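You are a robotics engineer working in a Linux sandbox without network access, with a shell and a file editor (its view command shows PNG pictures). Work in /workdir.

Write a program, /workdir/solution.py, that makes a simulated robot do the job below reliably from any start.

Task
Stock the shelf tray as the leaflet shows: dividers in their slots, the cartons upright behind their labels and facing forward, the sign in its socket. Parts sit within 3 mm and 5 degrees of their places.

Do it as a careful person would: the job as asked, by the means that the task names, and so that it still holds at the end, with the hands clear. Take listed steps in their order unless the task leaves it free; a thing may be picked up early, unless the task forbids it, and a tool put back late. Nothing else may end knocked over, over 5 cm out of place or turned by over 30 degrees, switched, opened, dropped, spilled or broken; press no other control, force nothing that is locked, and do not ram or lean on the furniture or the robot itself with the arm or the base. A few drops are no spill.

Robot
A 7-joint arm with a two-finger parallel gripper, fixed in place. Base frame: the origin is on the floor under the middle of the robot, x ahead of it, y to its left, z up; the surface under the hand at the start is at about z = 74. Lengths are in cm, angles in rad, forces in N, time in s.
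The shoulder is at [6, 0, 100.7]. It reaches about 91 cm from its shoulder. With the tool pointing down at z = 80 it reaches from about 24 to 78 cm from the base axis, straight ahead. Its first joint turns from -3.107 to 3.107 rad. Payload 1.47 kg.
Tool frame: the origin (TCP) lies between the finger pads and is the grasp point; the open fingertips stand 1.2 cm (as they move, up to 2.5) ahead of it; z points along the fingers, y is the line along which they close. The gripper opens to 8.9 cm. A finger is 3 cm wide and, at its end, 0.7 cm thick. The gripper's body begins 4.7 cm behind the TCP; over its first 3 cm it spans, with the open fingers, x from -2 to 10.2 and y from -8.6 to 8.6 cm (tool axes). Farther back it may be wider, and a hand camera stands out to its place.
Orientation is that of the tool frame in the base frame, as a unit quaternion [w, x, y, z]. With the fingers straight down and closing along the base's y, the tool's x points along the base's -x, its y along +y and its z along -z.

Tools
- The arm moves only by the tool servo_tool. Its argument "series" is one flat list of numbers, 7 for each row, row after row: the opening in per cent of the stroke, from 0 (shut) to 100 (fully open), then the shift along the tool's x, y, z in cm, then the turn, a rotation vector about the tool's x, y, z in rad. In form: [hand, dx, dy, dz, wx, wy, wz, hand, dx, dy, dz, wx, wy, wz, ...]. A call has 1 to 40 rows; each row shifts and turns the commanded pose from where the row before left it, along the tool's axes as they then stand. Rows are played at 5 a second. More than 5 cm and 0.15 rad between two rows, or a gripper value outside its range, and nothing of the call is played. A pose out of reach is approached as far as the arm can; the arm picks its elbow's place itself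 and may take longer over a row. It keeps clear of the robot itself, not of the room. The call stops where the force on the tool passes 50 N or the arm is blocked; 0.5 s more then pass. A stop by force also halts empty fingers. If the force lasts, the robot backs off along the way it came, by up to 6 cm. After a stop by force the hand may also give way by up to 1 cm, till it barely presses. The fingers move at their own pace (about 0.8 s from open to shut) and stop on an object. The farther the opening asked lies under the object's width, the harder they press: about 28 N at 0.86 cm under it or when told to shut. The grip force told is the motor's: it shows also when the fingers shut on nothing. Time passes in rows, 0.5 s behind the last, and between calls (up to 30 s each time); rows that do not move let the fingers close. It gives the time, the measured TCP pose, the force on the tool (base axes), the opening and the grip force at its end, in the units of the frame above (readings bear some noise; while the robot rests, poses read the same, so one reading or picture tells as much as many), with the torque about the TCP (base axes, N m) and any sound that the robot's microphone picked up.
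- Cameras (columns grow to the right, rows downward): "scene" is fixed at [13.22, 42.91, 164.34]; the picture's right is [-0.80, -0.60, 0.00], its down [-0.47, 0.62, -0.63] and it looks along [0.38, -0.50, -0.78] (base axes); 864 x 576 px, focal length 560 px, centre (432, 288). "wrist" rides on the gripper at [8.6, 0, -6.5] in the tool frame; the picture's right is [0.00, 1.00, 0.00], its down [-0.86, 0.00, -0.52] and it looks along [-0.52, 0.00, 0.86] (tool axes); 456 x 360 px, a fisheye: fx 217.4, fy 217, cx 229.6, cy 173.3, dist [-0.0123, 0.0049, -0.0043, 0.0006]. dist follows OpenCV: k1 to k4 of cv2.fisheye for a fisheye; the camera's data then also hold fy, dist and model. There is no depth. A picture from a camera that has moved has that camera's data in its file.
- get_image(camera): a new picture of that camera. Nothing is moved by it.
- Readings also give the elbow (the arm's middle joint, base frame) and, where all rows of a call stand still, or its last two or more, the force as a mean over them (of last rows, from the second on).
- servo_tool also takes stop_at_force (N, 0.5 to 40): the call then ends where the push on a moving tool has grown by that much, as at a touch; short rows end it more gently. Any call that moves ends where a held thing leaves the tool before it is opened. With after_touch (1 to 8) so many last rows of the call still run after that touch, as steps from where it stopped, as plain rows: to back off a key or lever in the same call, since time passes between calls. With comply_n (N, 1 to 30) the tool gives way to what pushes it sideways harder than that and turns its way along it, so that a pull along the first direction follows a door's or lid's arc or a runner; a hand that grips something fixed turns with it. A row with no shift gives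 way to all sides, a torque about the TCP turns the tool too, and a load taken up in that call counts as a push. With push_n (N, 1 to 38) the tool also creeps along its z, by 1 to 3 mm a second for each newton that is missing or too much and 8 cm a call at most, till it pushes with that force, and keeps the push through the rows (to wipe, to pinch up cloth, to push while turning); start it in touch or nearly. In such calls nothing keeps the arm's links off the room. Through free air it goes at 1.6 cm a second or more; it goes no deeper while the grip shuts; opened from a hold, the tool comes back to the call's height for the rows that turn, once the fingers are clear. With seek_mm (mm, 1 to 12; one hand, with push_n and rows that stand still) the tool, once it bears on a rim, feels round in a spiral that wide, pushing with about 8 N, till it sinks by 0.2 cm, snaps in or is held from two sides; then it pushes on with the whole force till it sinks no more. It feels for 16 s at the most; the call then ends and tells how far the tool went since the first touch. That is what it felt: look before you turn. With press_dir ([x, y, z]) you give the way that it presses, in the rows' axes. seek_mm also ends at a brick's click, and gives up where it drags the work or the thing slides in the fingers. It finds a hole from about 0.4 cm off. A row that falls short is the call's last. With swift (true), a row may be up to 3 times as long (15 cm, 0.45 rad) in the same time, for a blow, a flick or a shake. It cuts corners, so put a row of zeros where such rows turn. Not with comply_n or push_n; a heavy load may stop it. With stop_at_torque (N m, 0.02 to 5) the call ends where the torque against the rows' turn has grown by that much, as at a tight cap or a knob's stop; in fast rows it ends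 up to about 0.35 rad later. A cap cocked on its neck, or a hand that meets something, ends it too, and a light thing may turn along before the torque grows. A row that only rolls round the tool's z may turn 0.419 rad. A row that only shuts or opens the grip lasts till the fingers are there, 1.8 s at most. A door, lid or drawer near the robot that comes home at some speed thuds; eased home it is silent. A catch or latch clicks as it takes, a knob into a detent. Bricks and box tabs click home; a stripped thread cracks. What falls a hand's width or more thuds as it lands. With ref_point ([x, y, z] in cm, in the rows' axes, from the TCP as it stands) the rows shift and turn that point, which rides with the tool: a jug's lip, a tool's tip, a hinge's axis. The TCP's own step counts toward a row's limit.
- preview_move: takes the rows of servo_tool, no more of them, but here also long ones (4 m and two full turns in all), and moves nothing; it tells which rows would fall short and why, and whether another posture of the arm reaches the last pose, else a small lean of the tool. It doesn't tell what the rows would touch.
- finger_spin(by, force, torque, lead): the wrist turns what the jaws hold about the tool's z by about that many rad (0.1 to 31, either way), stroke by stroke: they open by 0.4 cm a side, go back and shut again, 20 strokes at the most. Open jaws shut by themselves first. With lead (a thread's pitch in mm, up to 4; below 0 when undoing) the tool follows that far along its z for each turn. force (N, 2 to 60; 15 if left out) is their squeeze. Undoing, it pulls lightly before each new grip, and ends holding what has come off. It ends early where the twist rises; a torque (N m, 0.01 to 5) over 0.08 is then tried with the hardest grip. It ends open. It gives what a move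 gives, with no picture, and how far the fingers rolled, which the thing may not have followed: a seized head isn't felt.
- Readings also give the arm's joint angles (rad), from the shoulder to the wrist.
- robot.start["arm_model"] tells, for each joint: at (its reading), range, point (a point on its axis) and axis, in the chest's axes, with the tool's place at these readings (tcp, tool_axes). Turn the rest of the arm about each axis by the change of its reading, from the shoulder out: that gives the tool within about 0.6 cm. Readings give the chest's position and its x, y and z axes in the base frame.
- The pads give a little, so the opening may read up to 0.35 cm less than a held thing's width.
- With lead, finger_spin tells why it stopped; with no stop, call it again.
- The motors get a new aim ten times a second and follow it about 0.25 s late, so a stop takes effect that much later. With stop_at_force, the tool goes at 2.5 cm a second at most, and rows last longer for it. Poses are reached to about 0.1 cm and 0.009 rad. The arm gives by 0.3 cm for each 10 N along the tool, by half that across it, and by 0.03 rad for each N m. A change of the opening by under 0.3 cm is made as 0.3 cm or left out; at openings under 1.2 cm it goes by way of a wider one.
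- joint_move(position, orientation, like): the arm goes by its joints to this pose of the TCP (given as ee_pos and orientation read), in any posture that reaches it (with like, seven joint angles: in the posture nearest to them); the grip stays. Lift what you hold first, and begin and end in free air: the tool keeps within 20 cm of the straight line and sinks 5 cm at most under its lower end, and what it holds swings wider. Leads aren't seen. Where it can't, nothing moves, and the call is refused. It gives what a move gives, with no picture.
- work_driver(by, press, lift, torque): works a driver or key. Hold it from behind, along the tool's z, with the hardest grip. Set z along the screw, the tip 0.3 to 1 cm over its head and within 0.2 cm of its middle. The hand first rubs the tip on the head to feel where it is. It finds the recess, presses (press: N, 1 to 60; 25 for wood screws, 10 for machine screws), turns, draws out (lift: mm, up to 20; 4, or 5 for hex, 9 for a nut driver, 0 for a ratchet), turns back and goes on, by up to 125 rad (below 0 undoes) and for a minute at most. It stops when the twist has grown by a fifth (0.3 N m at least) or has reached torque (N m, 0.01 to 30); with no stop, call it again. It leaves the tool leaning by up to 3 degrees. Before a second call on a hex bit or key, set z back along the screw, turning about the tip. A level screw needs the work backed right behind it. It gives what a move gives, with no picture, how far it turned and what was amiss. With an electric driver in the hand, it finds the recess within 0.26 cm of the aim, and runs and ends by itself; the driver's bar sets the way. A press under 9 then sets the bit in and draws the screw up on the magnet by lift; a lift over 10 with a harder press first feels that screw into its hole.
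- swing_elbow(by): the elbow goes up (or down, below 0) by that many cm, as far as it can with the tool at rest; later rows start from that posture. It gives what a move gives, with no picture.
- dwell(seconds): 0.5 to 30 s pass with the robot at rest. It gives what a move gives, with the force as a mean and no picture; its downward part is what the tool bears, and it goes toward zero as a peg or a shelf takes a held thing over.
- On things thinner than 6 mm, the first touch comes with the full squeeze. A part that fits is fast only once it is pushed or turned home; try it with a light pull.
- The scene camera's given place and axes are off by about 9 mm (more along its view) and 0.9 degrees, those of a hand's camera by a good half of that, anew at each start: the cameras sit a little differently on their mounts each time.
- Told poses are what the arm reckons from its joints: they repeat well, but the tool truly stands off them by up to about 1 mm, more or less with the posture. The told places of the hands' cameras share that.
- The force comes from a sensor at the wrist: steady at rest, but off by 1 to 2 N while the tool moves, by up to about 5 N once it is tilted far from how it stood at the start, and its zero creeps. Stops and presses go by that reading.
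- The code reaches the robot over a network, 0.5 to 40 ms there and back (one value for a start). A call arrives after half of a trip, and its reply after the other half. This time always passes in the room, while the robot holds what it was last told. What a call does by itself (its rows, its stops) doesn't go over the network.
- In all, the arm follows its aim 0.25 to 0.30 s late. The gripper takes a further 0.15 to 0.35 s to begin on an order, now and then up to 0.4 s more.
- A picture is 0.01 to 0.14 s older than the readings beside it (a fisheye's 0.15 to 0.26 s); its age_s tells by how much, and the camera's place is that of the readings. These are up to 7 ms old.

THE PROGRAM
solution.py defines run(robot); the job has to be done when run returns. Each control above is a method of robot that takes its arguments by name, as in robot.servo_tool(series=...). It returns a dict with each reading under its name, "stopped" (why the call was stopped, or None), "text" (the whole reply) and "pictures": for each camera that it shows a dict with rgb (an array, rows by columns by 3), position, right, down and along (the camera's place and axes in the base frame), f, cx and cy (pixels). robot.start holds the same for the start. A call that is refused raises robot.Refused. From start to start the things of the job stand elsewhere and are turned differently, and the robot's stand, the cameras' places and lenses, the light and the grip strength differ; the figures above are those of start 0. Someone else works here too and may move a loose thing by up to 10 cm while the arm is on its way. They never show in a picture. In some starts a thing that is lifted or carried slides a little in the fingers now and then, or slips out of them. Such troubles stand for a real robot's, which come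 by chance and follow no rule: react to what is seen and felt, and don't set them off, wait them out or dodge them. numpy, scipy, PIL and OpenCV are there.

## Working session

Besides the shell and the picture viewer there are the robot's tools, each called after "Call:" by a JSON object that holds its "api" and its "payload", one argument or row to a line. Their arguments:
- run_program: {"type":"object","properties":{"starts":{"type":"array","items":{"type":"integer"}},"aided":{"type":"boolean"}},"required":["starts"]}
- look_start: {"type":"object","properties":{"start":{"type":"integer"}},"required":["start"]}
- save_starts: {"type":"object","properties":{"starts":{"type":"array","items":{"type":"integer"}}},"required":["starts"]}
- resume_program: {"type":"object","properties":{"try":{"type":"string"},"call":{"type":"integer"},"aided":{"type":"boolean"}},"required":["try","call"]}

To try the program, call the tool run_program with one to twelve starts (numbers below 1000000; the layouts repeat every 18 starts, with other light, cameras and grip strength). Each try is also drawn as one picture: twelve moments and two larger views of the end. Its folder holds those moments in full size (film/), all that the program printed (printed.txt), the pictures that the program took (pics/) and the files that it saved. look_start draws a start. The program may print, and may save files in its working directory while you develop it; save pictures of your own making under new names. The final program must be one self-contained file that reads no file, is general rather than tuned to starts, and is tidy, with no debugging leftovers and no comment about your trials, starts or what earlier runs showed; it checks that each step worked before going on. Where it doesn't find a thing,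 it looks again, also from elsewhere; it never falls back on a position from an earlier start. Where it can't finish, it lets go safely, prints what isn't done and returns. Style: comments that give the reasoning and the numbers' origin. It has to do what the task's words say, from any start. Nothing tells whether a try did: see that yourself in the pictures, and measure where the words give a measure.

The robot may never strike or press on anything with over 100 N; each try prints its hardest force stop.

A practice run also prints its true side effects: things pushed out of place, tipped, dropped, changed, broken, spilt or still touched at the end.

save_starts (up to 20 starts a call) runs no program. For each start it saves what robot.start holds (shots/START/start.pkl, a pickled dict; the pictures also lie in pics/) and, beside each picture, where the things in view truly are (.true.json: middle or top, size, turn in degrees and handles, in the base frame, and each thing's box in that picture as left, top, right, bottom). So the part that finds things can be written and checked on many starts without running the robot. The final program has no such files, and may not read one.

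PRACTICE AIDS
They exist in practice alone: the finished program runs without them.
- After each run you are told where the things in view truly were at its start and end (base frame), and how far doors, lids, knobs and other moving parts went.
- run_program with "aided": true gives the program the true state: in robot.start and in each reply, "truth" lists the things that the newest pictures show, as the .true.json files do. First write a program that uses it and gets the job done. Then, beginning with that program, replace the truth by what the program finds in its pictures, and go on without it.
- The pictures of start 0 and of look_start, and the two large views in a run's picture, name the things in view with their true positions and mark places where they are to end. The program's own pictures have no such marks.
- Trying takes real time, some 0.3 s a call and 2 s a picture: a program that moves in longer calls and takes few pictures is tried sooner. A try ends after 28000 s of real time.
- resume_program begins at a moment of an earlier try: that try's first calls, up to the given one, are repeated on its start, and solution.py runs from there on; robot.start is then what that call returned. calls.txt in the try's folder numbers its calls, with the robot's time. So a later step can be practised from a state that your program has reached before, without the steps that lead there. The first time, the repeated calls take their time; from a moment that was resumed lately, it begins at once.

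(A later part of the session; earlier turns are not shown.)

Call:
{"api": "run_program", "payload": {
  "starts": [150,151,152,153,154,155],
  "aided": true
}}

```text
start 150: the program ran to its end; ended at 2467 s after 1282 calls; force stops 0; side effects: none; picture: runs/036_start150/film.png
truly, at the start (base frame, cm): shelf divider middle [38.1, 22.2, 77.0], turned -88.0 degrees; shelf divider middle [37.0, 26.8, 77.0], turned -90.0 degrees; shelf divider middle [39.7, 34.3, 77.0], turned -121.0 degrees; shelf divider middle [35.2, -18.1, 77.0], turned -92.0 degrees; shelf divider middle [38.5, -30.0, 77.0], turned -69.0 degrees; multivitamin carton middle [61.6, -24.7, 79.5], turned 161.0 degrees; multivitamin carton middle [52.2, 22.6, 79.5], turned -103.0 degrees; multivitamin carton middle [68.4, 34.8, 79.5], turned -82.0 degrees; ascorbic acid carton middle [48.6, 43.7, 79.7], turned -58.0 degrees; ascorbic acid carton middle [60.6, -33.1, 79.7], turned 26.0 degrees; ascorbic acid carton middle [52.2, -22.6, 79.7], turned -75.0 degrees; cough syrup carton middle [51.7, 30.6, 79.3], turned 69.0 degrees; cough syrup carton middle [61.0, -45.3, 79.3], turned -122.0 degrees; cough syrup carton middle [49.9, -40.6, 79.3], turned -161.0 degrees; allergy syrup carton middle [59.4, 32.2, 79.3], turned -117.0 degrees; allergy syrup carton middle [52.5, -33.2, 79.3], turned -91.0 degrees
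truly, at the end (base frame, cm): shelf divider middle [51.0, -12.8, 77.6], turned -90.0 degrees; shelf divider middle [51.0, -6.4, 77.6], turned -90.0 degrees; shelf divider middle [51.0, 0.0, 77.6], turned 90.0 degrees; shelf divider middle [51.0, 12.8, 77.6], turned -90.0 degrees; shelf divider middle [51.1, 6.4, 77.6], turned -90.0 degrees; multivitamin carton middle [55.9, 9.6, 80.1], turned -90.0 degrees; multivitamin carton middle [50.9, 9.6, 80.1], turned -90.0 degrees; multivitamin carton middle [45.9, 9.5, 80.1], turned -90.0 degrees; ascorbic acid carton middle [55.9, 3.2, 80.3], turned -90.0 degrees; ascorbic acid carton middle [51.0, 3.2, 80.3], turned -90.0 degrees; ascorbic acid carton middle [46.0, 3.2, 80.3], turned -90.0 degrees; cough syrup carton middle [55.9, -3.2, 79.9], turned -89.0 degrees; cough syrup carton middle [50.9, -3.2, 79.9], turned -90.0 degrees; cough syrup carton middle [46.1, -3.2, 79.9], turned -89.0 degrees; allergy syrup carton middle [50.9, -9.6, 79.9], turned -90.0 degrees; allergy syrup carton middle [56.0, -9.7, 79.9], turned -90.0 degrees
dropped on purpose
dropped on purpose
the arm stopped: stopped in row 9: the held thing left the tool; the commanded pose is now the measured one
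dropped on purpose
dropped on purpose
the arm stopped: stopped in row 6: the held thing left the tool; the commanded pose is now the measured one
the arm stopped: stopped in row 7: the held thing left the tool; the commanded pose is now the measured one
dropped on purpose
dropped on purpose

start 151: the program ran to its end; ended at 2478 s after 1219 calls; force stops 0; side effects: none; picture: runs/036_start151/film.png
truly, at the start (base frame, cm): shelf divider middle [40.3, 28.1, 77.0], turned -87.0 degrees; shelf divider middle [36.5, 34.2, 77.0], turned -76.0 degrees; shelf divider middle [36.3, 41.9, 77.0], turned -104.0 degrees; shelf divider middle [37.1, -8.9, 77.0], turned -100.0 degrees; shelf divider middle [38.4, -17.4, 77.0], turned -90.0 degrees; multivitamin carton middle [59.3, -13.5, 79.5], turned -111.0 degrees; multivitamin carton middle [50.8, 33.2, 79.5], turned -83.0 degrees; multivitamin carton middle [60.1, 54.9, 79.5], turned -73.0 degrees; ascorbic acid carton middle [49.1, 54.9, 79.7], turned -40.0 degrees; ascorbic acid carton middle [59.5, -21.9, 79.7], turned 18.0 degrees; ascorbic acid carton middle [51.7, -13.0, 79.7], turned -108.0 degrees; cough syrup carton middle [52.5, 39.9, 79.3], turned 1.0 degrees; cough syrup carton middle [63.5, -29.2, 79.3], turned -77.0 degrees; cough syrup carton middle [48.9, -34.4, 79.3], turned -156.0 degrees; allergy syrup carton middle [55.4, 46.6, 79.3], turned -94.0 degrees; allergy syrup carton middle [50.8, -20.7, 79.3], turned -88.0 degrees
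truly, at the end (base frame, cm): shelf divider middle [51.1, -2.8, 77.6], turned 90.0 degrees; shelf divider middle [51.1, 22.8, 77.6], turned -90.0 degrees; shelf divider middle [51.0, 16.4, 77.6], turned -90.0 degrees; shelf divider middle [51.0, 10.0, 77.6], turned -90.0 degrees; shelf divider middle [51.1, 3.6, 77.6], turned 90.0 degrees; multivitamin carton middle [56.0, 19.6, 80.1], turned -90.0 degrees; multivitamin carton middle [46.0, 19.6, 80.1], turned -90.0 degrees; multivitamin carton middle [51.1, 19.6, 80.1], turned -90.0 degrees; ascorbic acid carton middle [51.0, 13.2, 80.3], turned -90.0 degrees; ascorbic acid carton middle [46.1, 13.2, 80.3], turned -90.0 degrees; ascorbic acid carton middle [56.0, 13.3, 80.3], turned -90.0 degrees; cough syrup carton middle [51.0, 6.8, 79.9], turned -90.0 degrees; cough syrup carton middle [55.9, 6.7, 79.9], turned -90.0 degrees; cough syrup carton middle [46.1, 6.7, 79.9], turned -90.0 degrees; allergy syrup carton middle [51.0, 0.4, 79.9], turned -90.0 degrees; allergy syrup carton middle [56.0, 0.3, 79.9], turned -90.0 degrees
dropped on purpose
dropped on purpose
the arm stopped: stopped in row 8: the held thing left the tool; the commanded pose is now the measured one
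dropped on purpose
the arm stopped: stopped in row 8: the held thing left the tool; the commanded pose is now the measured one
dropped on purpose
the arm stopped: stopped in row 7: the held thing left the tool; the commanded pose is now the measured one
the arm stopped: stopped in row 10: the held thing left the tool; the commanded pose is now the measured one

start 152: the program ran to its end; ended at 2198 s after 1073 calls; force stops 0; side effects: none; picture: runs/036_start152/film.png
truly, at the start (base frame, cm): shelf divider middle [44.0, 29.1, 77.0], turned -93.0 degrees; shelf divider middle [36.2, 35.5, 77.0], turned -74.0 degrees; shelf divider middle [37.7, 44.1, 77.0], turned -88.0 degrees; shelf divider middle [39.2, -11.1, 77.0], turned -94.0 degrees; shelf divider middle [37.5, -15.3, 77.0], turned -89.0 degrees; multivitamin carton middle [63.0, -14.2, 79.5], turned 70.0 degrees; multivitamin carton middle [52.6, 35.0, 79.5], turned -99.0 degrees; multivitamin carton middle [59.3, 51.1, 79.5], turned 78.0 degrees; ascorbic acid carton middle [45.8, 54.5, 79.7], turned -72.0 degrees; ascorbic acid carton middle [59.3, -23.0, 79.7], turned 21.0 degrees; ascorbic acid carton middle [52.7, -10.6, 79.7], turned -127.0 degrees; cough syrup carton middle [52.1, 41.9, 79.3], turned 2.0 degrees; cough syrup carton middle [72.2, -26.4, 79.3], turned -118.0 degrees; cough syrup carton middle [63.4, -31.3, 79.3], turned -156.0 degrees; allergy syrup carton middle [62.9, 40.7, 79.3], turned -104.0 degrees; allergy syrup carton middle [49.2, -21.5, 79.3], turned -74.0 degrees
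truly, at the end (base frame, cm): shelf divider middle [51.0, 16.4, 77.6], turned -90.0 degrees; shelf divider middle [51.0, 10.0, 77.6], turned -90.0 degrees; shelf divider middle [51.1, 22.8, 77.6], turned -90.0 degrees; shelf divider middle [51.0, -2.8, 77.6], turned -90.0 degrees; shelf divider middle [51.0, 3.6, 77.6], turned 90.0 degrees; multivitamin carton middle [46.1, 19.7, 80.1], turned -90.0 degrees; multivitamin carton middle [56.0, 19.6, 80.1], turned -90.0 degrees; multivitamin carton middle [51.0, 19.6, 80.1], turned -90.0 degrees; ascorbic acid carton middle [56.1, 13.3, 80.3], turned -90.0 degrees; ascorbic acid carton middle [51.0, 13.3, 80.3], turned -90.0 degrees; ascorbic acid carton middle [46.0, 13.2, 80.3], turned -91.0 degrees; cough syrup carton middle [46.1, 6.8, 79.9], turned -90.0 degrees; cough syrup carton middle [51.0, 6.9, 79.9], turned -90.0 degrees; cough syrup carton middle [56.0, 6.8, 79.9], turned -90.0 degrees; allergy syrup carton middle [51.0, 0.4, 79.9], turned -90.0 degrees; allergy syrup carton middle [46.0, 0.3, 79.9], turned -90.0 degrees
dropped on purpose
dropped on purpose
dropped on purpose
dropped on purpose
dropped on purpose
dropped on purpose

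start 153: the program ran to its end; ended at 3378 s after 1577 calls; force stops 0; side effects: none; picture: runs/036_start153/film.png
truly, at the start (base frame, cm): shelf divider middle [40.9, 25.1, 77.0], turned -102.0 degrees; shelf divider middle [44.8, 31.0, 77.0], turned -93.0 degrees; shelf divider middle [39.8, 38.8, 77.0], turned -66.0 degrees; shelf divider middle [41.2, -17.0, 77.0], turned -83.0 degrees; shelf divider middle [43.5, -21.1, 77.0], turned -91.0 degrees; multivitamin carton middle [64.2, -18.8, 79.5], turned 87.0 degrees; multivitamin carton middle [57.4, 26.6, 79.5], turned -85.0 degrees; multivitamin carton middle [69.1, 48.4, 79.5], turned -50.0 degrees; ascorbic acid carton middle [55.3, 48.0, 79.7], turned -93.0 degrees; ascorbic acid carton middle [70.8, -26.7, 79.7], turned -6.0 degrees; ascorbic acid carton middle [58.1, -16.1, 79.7], turned -87.0 degrees; cough syrup carton middle [57.5, 36.8, 79.3], turned -31.0 degrees; cough syrup carton middle [63.1, -34.7, 79.3], turned -116.0 degrees; cough syrup carton middle [51.1, -34.6, 79.3], turned -74.0 degrees; allergy syrup carton middle [76.1, 34.7, 79.3], turned -133.0 degrees; allergy syrup carton middle [52.8, -26.7, 79.3], turned 17.0 degrees
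truly, at the end (base frame, cm): shelf divider middle [56.0, 5.0, 77.6], turned 90.0 degrees; shelf divider middle [55.9, 11.4, 77.6], turned 90.0 degrees; shelf divider middle [56.0, 17.8, 77.6], turned -90.0 degrees; shelf divider middle [56.1, -1.4, 77.6], turned -90.0 degrees; shelf divider middle [56.0, -7.8, 77.6], turned 90.0 degrees; multivitamin carton middle [50.9, 14.6, 80.1], turned -90.0 degrees; multivitamin carton middle [61.0, 14.7, 80.1], turned -90.0 degrees; multivitamin carton middle [56.0, 14.5, 80.1], turned -90.0 degrees; ascorbic acid carton middle [51.0, 8.3, 80.3], turned -90.0 degrees; ascorbic acid carton middle [56.0, 8.2, 80.3], turned -90.0 degrees; ascorbic acid carton middle [61.0, 8.3, 80.3], turned -90.0 degrees; cough syrup carton middle [56.0, 1.8, 79.9], turned -90.0 degrees; cough syrup carton middle [51.1, 1.7, 79.9], turned -90.0 degrees; cough syrup carton middle [61.0, 1.8, 79.9], turned -90.0 degrees; allergy syrup carton middle [56.0, -4.5, 79.9], turned -90.0 degrees; allergy syrup carton middle [51.1, -4.6, 79.9], turned -90.0 degrees
dropped on purpose
dropped on purpose
dropped on purpose
dropped on purpose
dropped on purpose
the cough syrup carton does not go down to its place
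dropped on purpose

start 154: the program ran to its end; ended at 2794 s after 1355 calls; force stops 0; side effects: none; picture: runs/036_start154/film.png
truly, at the start (base frame, cm): shelf divider middle [35.2, 29.0, 77.0], turned -77.0 degrees; shelf divider middle [37.4, 36.5, 77.0], turned -85.0 degrees; shelf divider middle [37.0, 40.4, 77.0], turned -93.0 degrees; shelf divider middle [36.8, -10.6, 77.0], turned -100.0 degrees; shelf divider middle [39.7, -15.8, 77.0], turned -87.0 degrees; multivitamin carton middle [60.3, -10.7, 79.5], turned 69.0 degrees; multivitamin carton middle [50.7, 32.6, 79.5], turned -88.0 degrees; multivitamin carton middle [61.2, 50.0, 79.5], turned -157.0 degrees; ascorbic acid carton middle [50.2, 52.1, 79.7], turned -100.0 degrees; ascorbic acid carton middle [61.4, -23.0, 79.7], turned 26.0 degrees; ascorbic acid carton middle [52.9, -12.3, 79.7], turned -99.0 degrees; cough syrup carton middle [52.0, 40.4, 79.3], turned 0.0 degrees; cough syrup carton middle [63.7, -33.6, 79.3], turned -82.0 degrees; cough syrup carton middle [50.1, -33.8, 79.3], turned -156.0 degrees; allergy syrup carton middle [71.0, 31.6, 79.3], turned -110.0 degrees; allergy syrup carton middle [48.6, -22.7, 79.3], turned -69.0 degrees
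truly, at the end (base frame, cm): shelf divider middle [51.0, 22.8, 77.6], turned -90.0 degrees; shelf divider middle [51.1, 3.5, 77.6], turned 90.0 degrees; shelf divider middle [51.0, 9.9, 77.6], turned -90.0 degrees; shelf divider middle [51.1, 16.4, 77.6], turned -90.0 degrees; shelf divider middle [51.1, -2.8, 77.6], turned 90.0 degrees; multivitamin carton middle [46.0, 19.7, 80.1], turned -90.0 degrees; multivitamin carton middle [56.0, 19.7, 80.1], turned -90.0 degrees; multivitamin carton middle [51.0, 19.5, 80.1], turned -90.0 degrees; ascorbic acid carton middle [51.0, 13.2, 80.3], turned -90.0 degrees; ascorbic acid carton middle [55.9, 13.2, 80.3], turned -90.0 degrees; ascorbic acid carton middle [46.0, 13.1, 80.3], turned -89.0 degrees; cough syrup carton middle [46.1, 6.8, 79.9], turned -90.0 degrees; cough syrup carton middle [56.0, 6.8, 79.9], turned -90.0 degrees; cough syrup carton middle [51.0, 6.8, 79.9], turned -90.0 degrees; allergy syrup carton middle [51.0, 0.4, 79.9], turned -90.0 degrees; allergy syrup carton middle [56.0, 0.3, 79.9], turned -90.0 degrees
dropped on purpose
dropped on purpose
dropped on purpose
dropped on purpose
a pose is out of reach
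dropped on purpose

start 155: the program ran to its end; ended at 2830 s after 1365 calls; force stops 0; side effects: none; picture: runs/036_start155/film.png
truly, at the start (base frame, cm): shelf divider middle [41.9, 20.3, 77.0], turned -76.0 degrees; shelf divider middle [43.1, 26.8, 77.0], turned -89.0 degrees; shelf divider middle [42.9, 32.6, 77.0], turned -78.0 degrees; shelf divider middle [41.5, -21.6, 77.0], turned -101.0 degrees; shelf divider middle [43.2, -30.2, 77.0], turned -92.0 degrees; multivitamin carton middle [67.8, -24.4, 79.5], turned 47.0 degrees; multivitamin carton middle [58.6, 19.3, 79.5], turned -91.0 degrees; multivitamin carton middle [69.9, 40.6, 79.5], turned -80.0 degrees; ascorbic acid carton middle [55.3, 41.3, 79.7], turned -82.0 degrees; ascorbic acid carton middle [65.3, -36.5, 79.7], turned 19.0 degrees; ascorbic acid carton middle [57.6, -22.8, 79.7], turned -117.0 degrees; cough syrup carton middle [56.4, 31.6, 79.3], turned -18.0 degrees; cough syrup carton middle [72.6, -36.5, 79.3], turned -99.0 degrees; cough syrup carton middle [52.1, -43.2, 79.3], turned -176.0 degrees; allergy syrup carton middle [66.1, 31.7, 79.3], turned -120.0 degrees; allergy syrup carton middle [56.2, -30.9, 79.3], turned -96.0 degrees
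truly, at the end (base frame, cm): shelf divider middle [56.0, -6.4, 77.6], turned -90.0 degrees; shelf divider middle [56.0, 6.4, 77.6], turned -90.0 degrees; shelf divider middle [56.1, -12.8, 77.6], turned 90.0 degrees; shelf divider middle [56.1, 0.0, 77.6], turned -90.0 degrees; shelf divider middle [56.0, 12.8, 77.6], turned 90.0 degrees; multivitamin carton middle [51.0, 9.6, 80.1], turned -90.0 degrees; multivitamin carton middle [61.0, 9.7, 80.1], turned -90.0 degrees; multivitamin carton middle [56.0, 9.6, 80.1], turned -90.0 degrees; ascorbic acid carton middle [61.0, 3.2, 80.3], turned -90.0 degrees; ascorbic acid carton middle [56.1, 3.3, 80.3], turned -90.0 degrees; ascorbic acid carton middle [51.1, 3.1, 80.3], turned -90.0 degrees; cough syrup carton middle [60.9, -3.3, 79.9], turned -90.0 degrees; cough syrup carton middle [56.0, -3.2, 79.9], turned -90.0 degrees; cough syrup carton middle [51.1, -3.2, 79.9], turned -90.0 degrees; allergy syrup carton middle [56.0, -9.5, 79.9], turned -90.0 degrees; allergy syrup carton middle [61.0, -9.7, 79.9], turned -90.0 degrees
dropped on purpose
dropped on purpose
dropped on purpose
dropped on purpose
dropped on purpose
dropped on purpose
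```

```bash
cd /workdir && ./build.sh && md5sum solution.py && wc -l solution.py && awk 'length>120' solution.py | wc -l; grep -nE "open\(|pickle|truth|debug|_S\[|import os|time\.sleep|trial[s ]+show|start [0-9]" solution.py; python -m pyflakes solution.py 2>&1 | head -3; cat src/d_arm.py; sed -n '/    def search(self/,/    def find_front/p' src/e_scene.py
```

```text
f3decf645cbf71d36d7b03c99d183dce  solution.py
1731 solution.py
0
python3.13: No module named pyflakes
# --------------------------------------------------------------------- arm

BEARS = 2.5  # an upward force that is well over the sensor's noise and the friction in a slot


class Trouble(Exception):
    """Things are not as they were thought to be; the table must be looked over anew."""


def tool_pose(reply):
    T = pose(*reply["ee_pos"])
    T[:3, :3] = Rotation.from_quat(np.roll(reply["orientation"], -1)).as_matrix()
    return T


def roll(angles):
    """How far the wrist is rolled: as it straightens, the fifth joint adds to the last."""
    return angles[6] + angles[4] * np.cos(angles[5])


class Joints:
    """The arm's geometry, to know beforehand what it reaches."""

    def __init__(self, start):
        model, chest = start["arm_model"], pose(*start["chest position"])
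        chest[:3, :3] = np.transpose(start["chest axes"])
        tool = pose(*model["tcp"])
        tool[:3, :3] = np.transpose(model["tool_axes"])
        self.at, self.tool = np.array(model["at"]), chest @ tool
        self.points = apply(chest, model["point"])
        self.axes = np.array(model["axis"]) @ chest[:3, :3].T
        self.axes /= np.linalg.norm(self.axes, axis=1, keepdims=True)
        self.low, self.high = np.transpose(model["range"]) + [[0.2], [-0.2]]
        self.low[3] = 0.65  # with a straighter elbow the arm follows badly

    def forward(self, angles):
        T, points, axes = np.eye(4), [], []
        for point, axis, turn in zip(self.points, self.axes, angles - self.at):
            points.append(apply(T, point))
            axes.append(T[:3, :3] @ axis)
            joint = screw([0, 0, 0, *(axis * turn)])
            joint[:3, 3] = point - joint[:3, :3] @ point
            T = T @ joint
        return T @ self.tool, np.array(points), np.array(axes)

    def bearing(self, T):
        """Direction and distance of a pose from the first joint's axis."""
        x, y = T[:2, 3] - self.points[0, :2]
        return np.arctan2(y, x), np.hypot(x, y)

    def solve(self, T):
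        """Joint angles for a tool pose with the elbow up, or None."""
        azimuth = self.bearing(T)[0]
        angles = np.array([azimuth, 0.3, 0, 1.5, 0, 1.2, wrap(azimuth - hand_yaw(T))])
        for _ in range(20):
            now, points, axes = self.forward(angles)
            turn = cv2.Rodrigues(T[:3, :3] @ now[:3, :3].T)[0].ravel()
            miss = np.r_[T[:3, 3] - now[:3, 3], 30 * turn]
            if np.linalg.norm(miss) < 0.1:
                angles[6] = wrap(angles[6])
                return angles if ((angles > self.low) & (angles < self.high)).all() else None
            slope = np.c_[np.cross(axes, now[:3, 3] - points), 30 * axes]
            slope[2] = 0  # the upper arm stays unrolled
            step = np.linalg.solve(slope @ slope.T + np.eye(7), slope @ miss)
            angles += step / max(1, abs(step).max() / 0.6)
        return None

    def drawn_in(self, T, distance):
        azimuth = self.bearing(T)[0]
        return pose(-distance * np.cos(azimuth), -distance * np.sin(azimuth)) @ T

    def in_reach(self, poses):
        """A way through these poses that is drawn toward the robot, smoothly, where the arm is too short."""
        lacks = np.array([next((d for d in range(0, 25, 2) if self.solve(self.drawn_in(T, d)) is not None), 0)
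                          for T in poses])
        rows = np.arange(len(poses))
        return [self.drawn_in(T, (lacks - 2 * abs(rows - row)).max()) for row, T in enumerate(poses)]

    def over(self, T, height):
        """Poses that lead up from T to this height, plumb as far as the arm reaches."""
        poses = glide(T, raised(T, height - T[2, 3]), 2.5) if height > T[2, 3] + 0.01 else []
        return poses if poses and self.solve(poses[-1]) is not None else self.in_reach(poses)

    def links(self, angles):
        """Boxes round the forearm and the wrist."""
        tool, points, _ = self.forward(angles)
        return join(rod(points[3], points[5], 5.5), rod(points[5], apply(tool, (0, 0, -25)), 5))


class Arm:
    """Moves the tool. Rows add to the pose last commanded, so that is kept as `aim`."""

    STROKE = 8.9

    def __init__(self, robot):
        self.robot, self.joints = robot, Joints(robot.start)
        self.note(robot.start)
        self.aim, self.asked = self.tool, self.STROKE

    def note(self, reply):
        self.tool, self.opening = tool_pose(reply), reply["grip_width"]
        self.angles, self.elbow = np.array(reply["joint angles"]), reply["elbow"]
        self.wrench = np.array([reply["ft_force"], np.multiply(reply["ft_torque"], 100)])  # N and N cm
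        return reply

    def play(self, poses, **options):
        """Go through these poses, a row each or more if need be; gives the reason for a stop, if any."""
        poses = [T for A, B in zip([self.aim, *poses], poses) for T in glide(A, B, 4.9, ease=False)]
        for rows in (poses[first:first + 40] for first in range(0, len(poses), 40)):
            series = [float(value) for A, B in zip([self.aim, *rows], rows)
                      for value in (100 * (self.asked / self.STROKE), *unscrew(inv(A) @ B))]
            stopped = self.note(self.robot.servo_tool(series=series, **options))["stopped"]
            self.aim = rows[-1]
            shift, turn = apart(self.aim, self.tool)
            if stopped or shift > 0.8 or turn > 0.05:
                self.aim = self.tool
                return stopped or "fell short"
        return None

    def follow(self, poses):
        stopped = self.play(poses)
        if stopped:
            raise Trouble(f"the arm stopped: {stopped}")

    def steer(self, target, within, point=(0, 0, 0)):
        """Come to a near pose, so that `point` (tool frame) is `within` so much of its plumb line.

        The joints stick until the aim is about 1 mm ahead, so what is missing is added to it.
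        """
        self.follow(glide(self.aim, target, 1.5))
        for _ in range(4):
            miss = (apply(target, point) - apply(self.tool, point)) * (1, 1, 0)
            turn = unscrew(inv(self.tool) @ target)[3:]
            turn *= np.linalg.norm(turn) > 0.6 * DEG
            if np.linalg.norm(miss) < within and not turn.any():
                break
            about = pose(*point)
            self.aim = pose(*(-0.6 * miss)) @ target @ about @ screw([0, 0, 0, *(-0.6 * turn)]) @ inv(about)
            self.follow([target])

    def feel(self, target, force=5):
        """Go to the target unless something is touched first; gives the way that is left.

        A stop acts 0.25 s late and the arm gives 0.3 cm per 10 N, so at 1 to 1.7 cm/s
        a touch ends 8 to 14 N over the force asked for.
        """
        step = np.clip(apart(self.aim, target)[0] / 38, 0.2, 0.34)
        stopped = self.play(glide(self.aim, target, step, ease=False), stop_at_force=force)
        return np.linalg.norm(target[:3, 3] - self.tool[:3, 3]) if stopped else 0.0

    def press(self, free):
        """Go down from a touch until something bears the tool, by 0.6 cm at most.

        Gives the force and the torque over the `free` ones; 0.3 cm on a firm thing make about 5 N.
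        """
        for _ in range(2):
            self.follow([raised(self.aim, -0.3)] * 3)
            if self.wrench[0, 2] - free[0, 2] > BEARS:
                break
        return self.wrench - free

    def back_off(self, distance):
        self.follow(glide(self.aim, backed(self.aim, distance), 2))

    def grip(self, opening):
        self.asked = float(np.clip(opening, 0, self.STROKE))
        self.play([self.aim])

    def picture(self):
        # A picture is up to 0.26 s older than the readings, so the arm rests first.
        self.note(self.robot.dwell(seconds=0.5))
        return self.robot.get_image(camera="wrist")["pictures"]["wrist"]

    def posture(self, T, obstacles):
        """The joint angles for the tool at T, if it is in reach with the arm clear of the obstacles."""
        angles = self.joints.solve(T)
        return angles if angles is not None and gap(self.joints.links(angles), obstacles) > 1 else None

    def unwind(self):
        """Rows can roll the links far round or flip the wrist; high over the table, a joint move undoes that."""
        height = HIGH + 6  # a joint move may sink by 5
        if self.play(self.joints.over(self.aim, height)):  # wound up, the arm reaches less far
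            self.follow(glide(self.aim, self.joints.drawn_in(raised(self.aim, height - self.aim[2, 3]), 12), 2.5))
        azimuth, (x, y, _) = self.joints.bearing(self.aim)[0], self.joints.points[0]
        rest = hand_pose(x + 45 * np.cos(azimuth), y + 45 * np.sin(azimuth), height, azimuth)
        turn = np.roll(Rotation.from_matrix(rest[:3, :3]).as_quat(), 1)
        with contextlib.suppress(self.robot.Refused):
            self.note(self.robot.joint_move(position=rest[:3, 3].tolist(), orientation=turn.tolist(),
                                            like=self.joints.solve(rest).tolist()))
            self.aim = self.tool

    def travel(self, target, obstacles, load=join(), margin=1.5):
        """Up, across at the least height that is clear, and down to the target."""
        angles = self.joints.solve(target)
        if angles is None:
            raise Trouble("a pose is out of reach")
        if len(load) == 0 and (abs(self.angles[[2, 4]]).max() > 1.8 or self.angles[5] < 0):
            self.unwind()
        # The last joint can't turn all the way round, which decides the way to turn.
        sweep = self.joints.bearing(target)[0] - self.joints.bearing(self.aim)[0] - roll(angles) + roll(self.angles)
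        sweep += wrap(hand_yaw(target) - hand_yaw(self.aim) - sweep)
        boxes = join(hand_boxes(self.asked if len(load) == 0 else self.opening), load)
        for lift, bow in itertools.product((0, 2, 4, 6, 9, 12, 15, 19), (0, 8, 16)):
            if bow == 0:
                height = max(self.aim[2, 3], target[2, 3]) + lift
                up, down = ([T, *self.joints.over(T, height)] for T in (self.aim, target))
            first, across = up[-1], glide(up[-1], down[-1], 4 - bow / 8, sweep)
            length = np.linalg.norm(down[-1][:2, 3] - first[:2, 3]) + 1e-6
            for T in across:  # bowed toward the robot, the way leads round the leaflet
                T[0, 3] -= min(bow, length / 2) * np.sin(np.pi * np.linalg.norm(T[:2, 3] - first[:2, 3]) / length)
            across[:-1] = self.joints.in_reach(across[:-1])
            if gap(swept(boxes, [first, *across]), obstacles, margin) >= margin:
                break
        else:
            raise Trouble("no way is free")
        self.follow(up[1:] + across + down[-2::-1])
        if self.elbow[2] < self.joints.forward(angles)[1][3, 2] - 1.5:  # rows let it drift to the side
            self.note(self.robot.swing_elbow(by=25))


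    def search(self, views):
        """Seek the parts that are not accounted for: first upright, then any way up."""
        while self.missing() and self.search_upright(views):
            pass  # each find explains what hid another
        spots = self.last_seen[::-1] + [np.array([x, y]) for x in (42, 68) for y in (0, -32, 32)]
        doubtful = []
        for xy in spots:
            if self.missing():
                views += self.round_about(xy, ALL_ROUND + 15 * DEG * np.sin(self.surveys))
                self.search_upright(views)
            while self.missing():
                found = self.fallen_fits(views, xy)
                if not self.admit(found, views, SURE):
                    doubtful += found
                    break
        if self.missing():  # a weak match counts only when no spot has a better one
            self.admit(doubtful, views)
        if not self.missing():
            self.last_seen = []

    def search_upright(self, views):
        found = []
        for kind in self.missing():
            placed = [Thing(kind, self.tray.T @ P) for P in places(kind)]
            for thing in placed + candidates(kind, views, kind.count + 3):
                thing.T[2, 3] = TABLE + FLOOR * self.in_tray(thing.xy)
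                share = settle(thing, views, self.boxes()) if gap(thing.boxes, self.boxes()) > -1 else 0
                # A divider has no print to tell it from an empty slot beside a full row.
                if share > SURE or not (kind is DIVIDER and self.in_tray(thing.xy)):
                    found.append((share, thing))
        return self.admit(found, views)

    def fallen_fits(self, views, xy):
        """Missing parts fitted, any way up, to the unexplained edges round a spot."""
        things, found = [self.tray, self.leaflet, *self.parts], []
        for line in stray_lines(views, things, xy)[:8]:
            near = views_of(np.linspace(*line, 5), views, 6)
            others = boxes_of(t for t in things if np.linalg.norm(t.xy - line[0][:2]) < 35)
            for kind in self.missing() if len(near) > 2 else []:
                for start in hang(kind, line, near, others):
                    T, share = fit_edges(kind, anyhow(kind, start), 6, near, others)
                    found.append((share, Thing(kind, laid(kind, T, others))))
        return found

    def find_front(self, carton):
```

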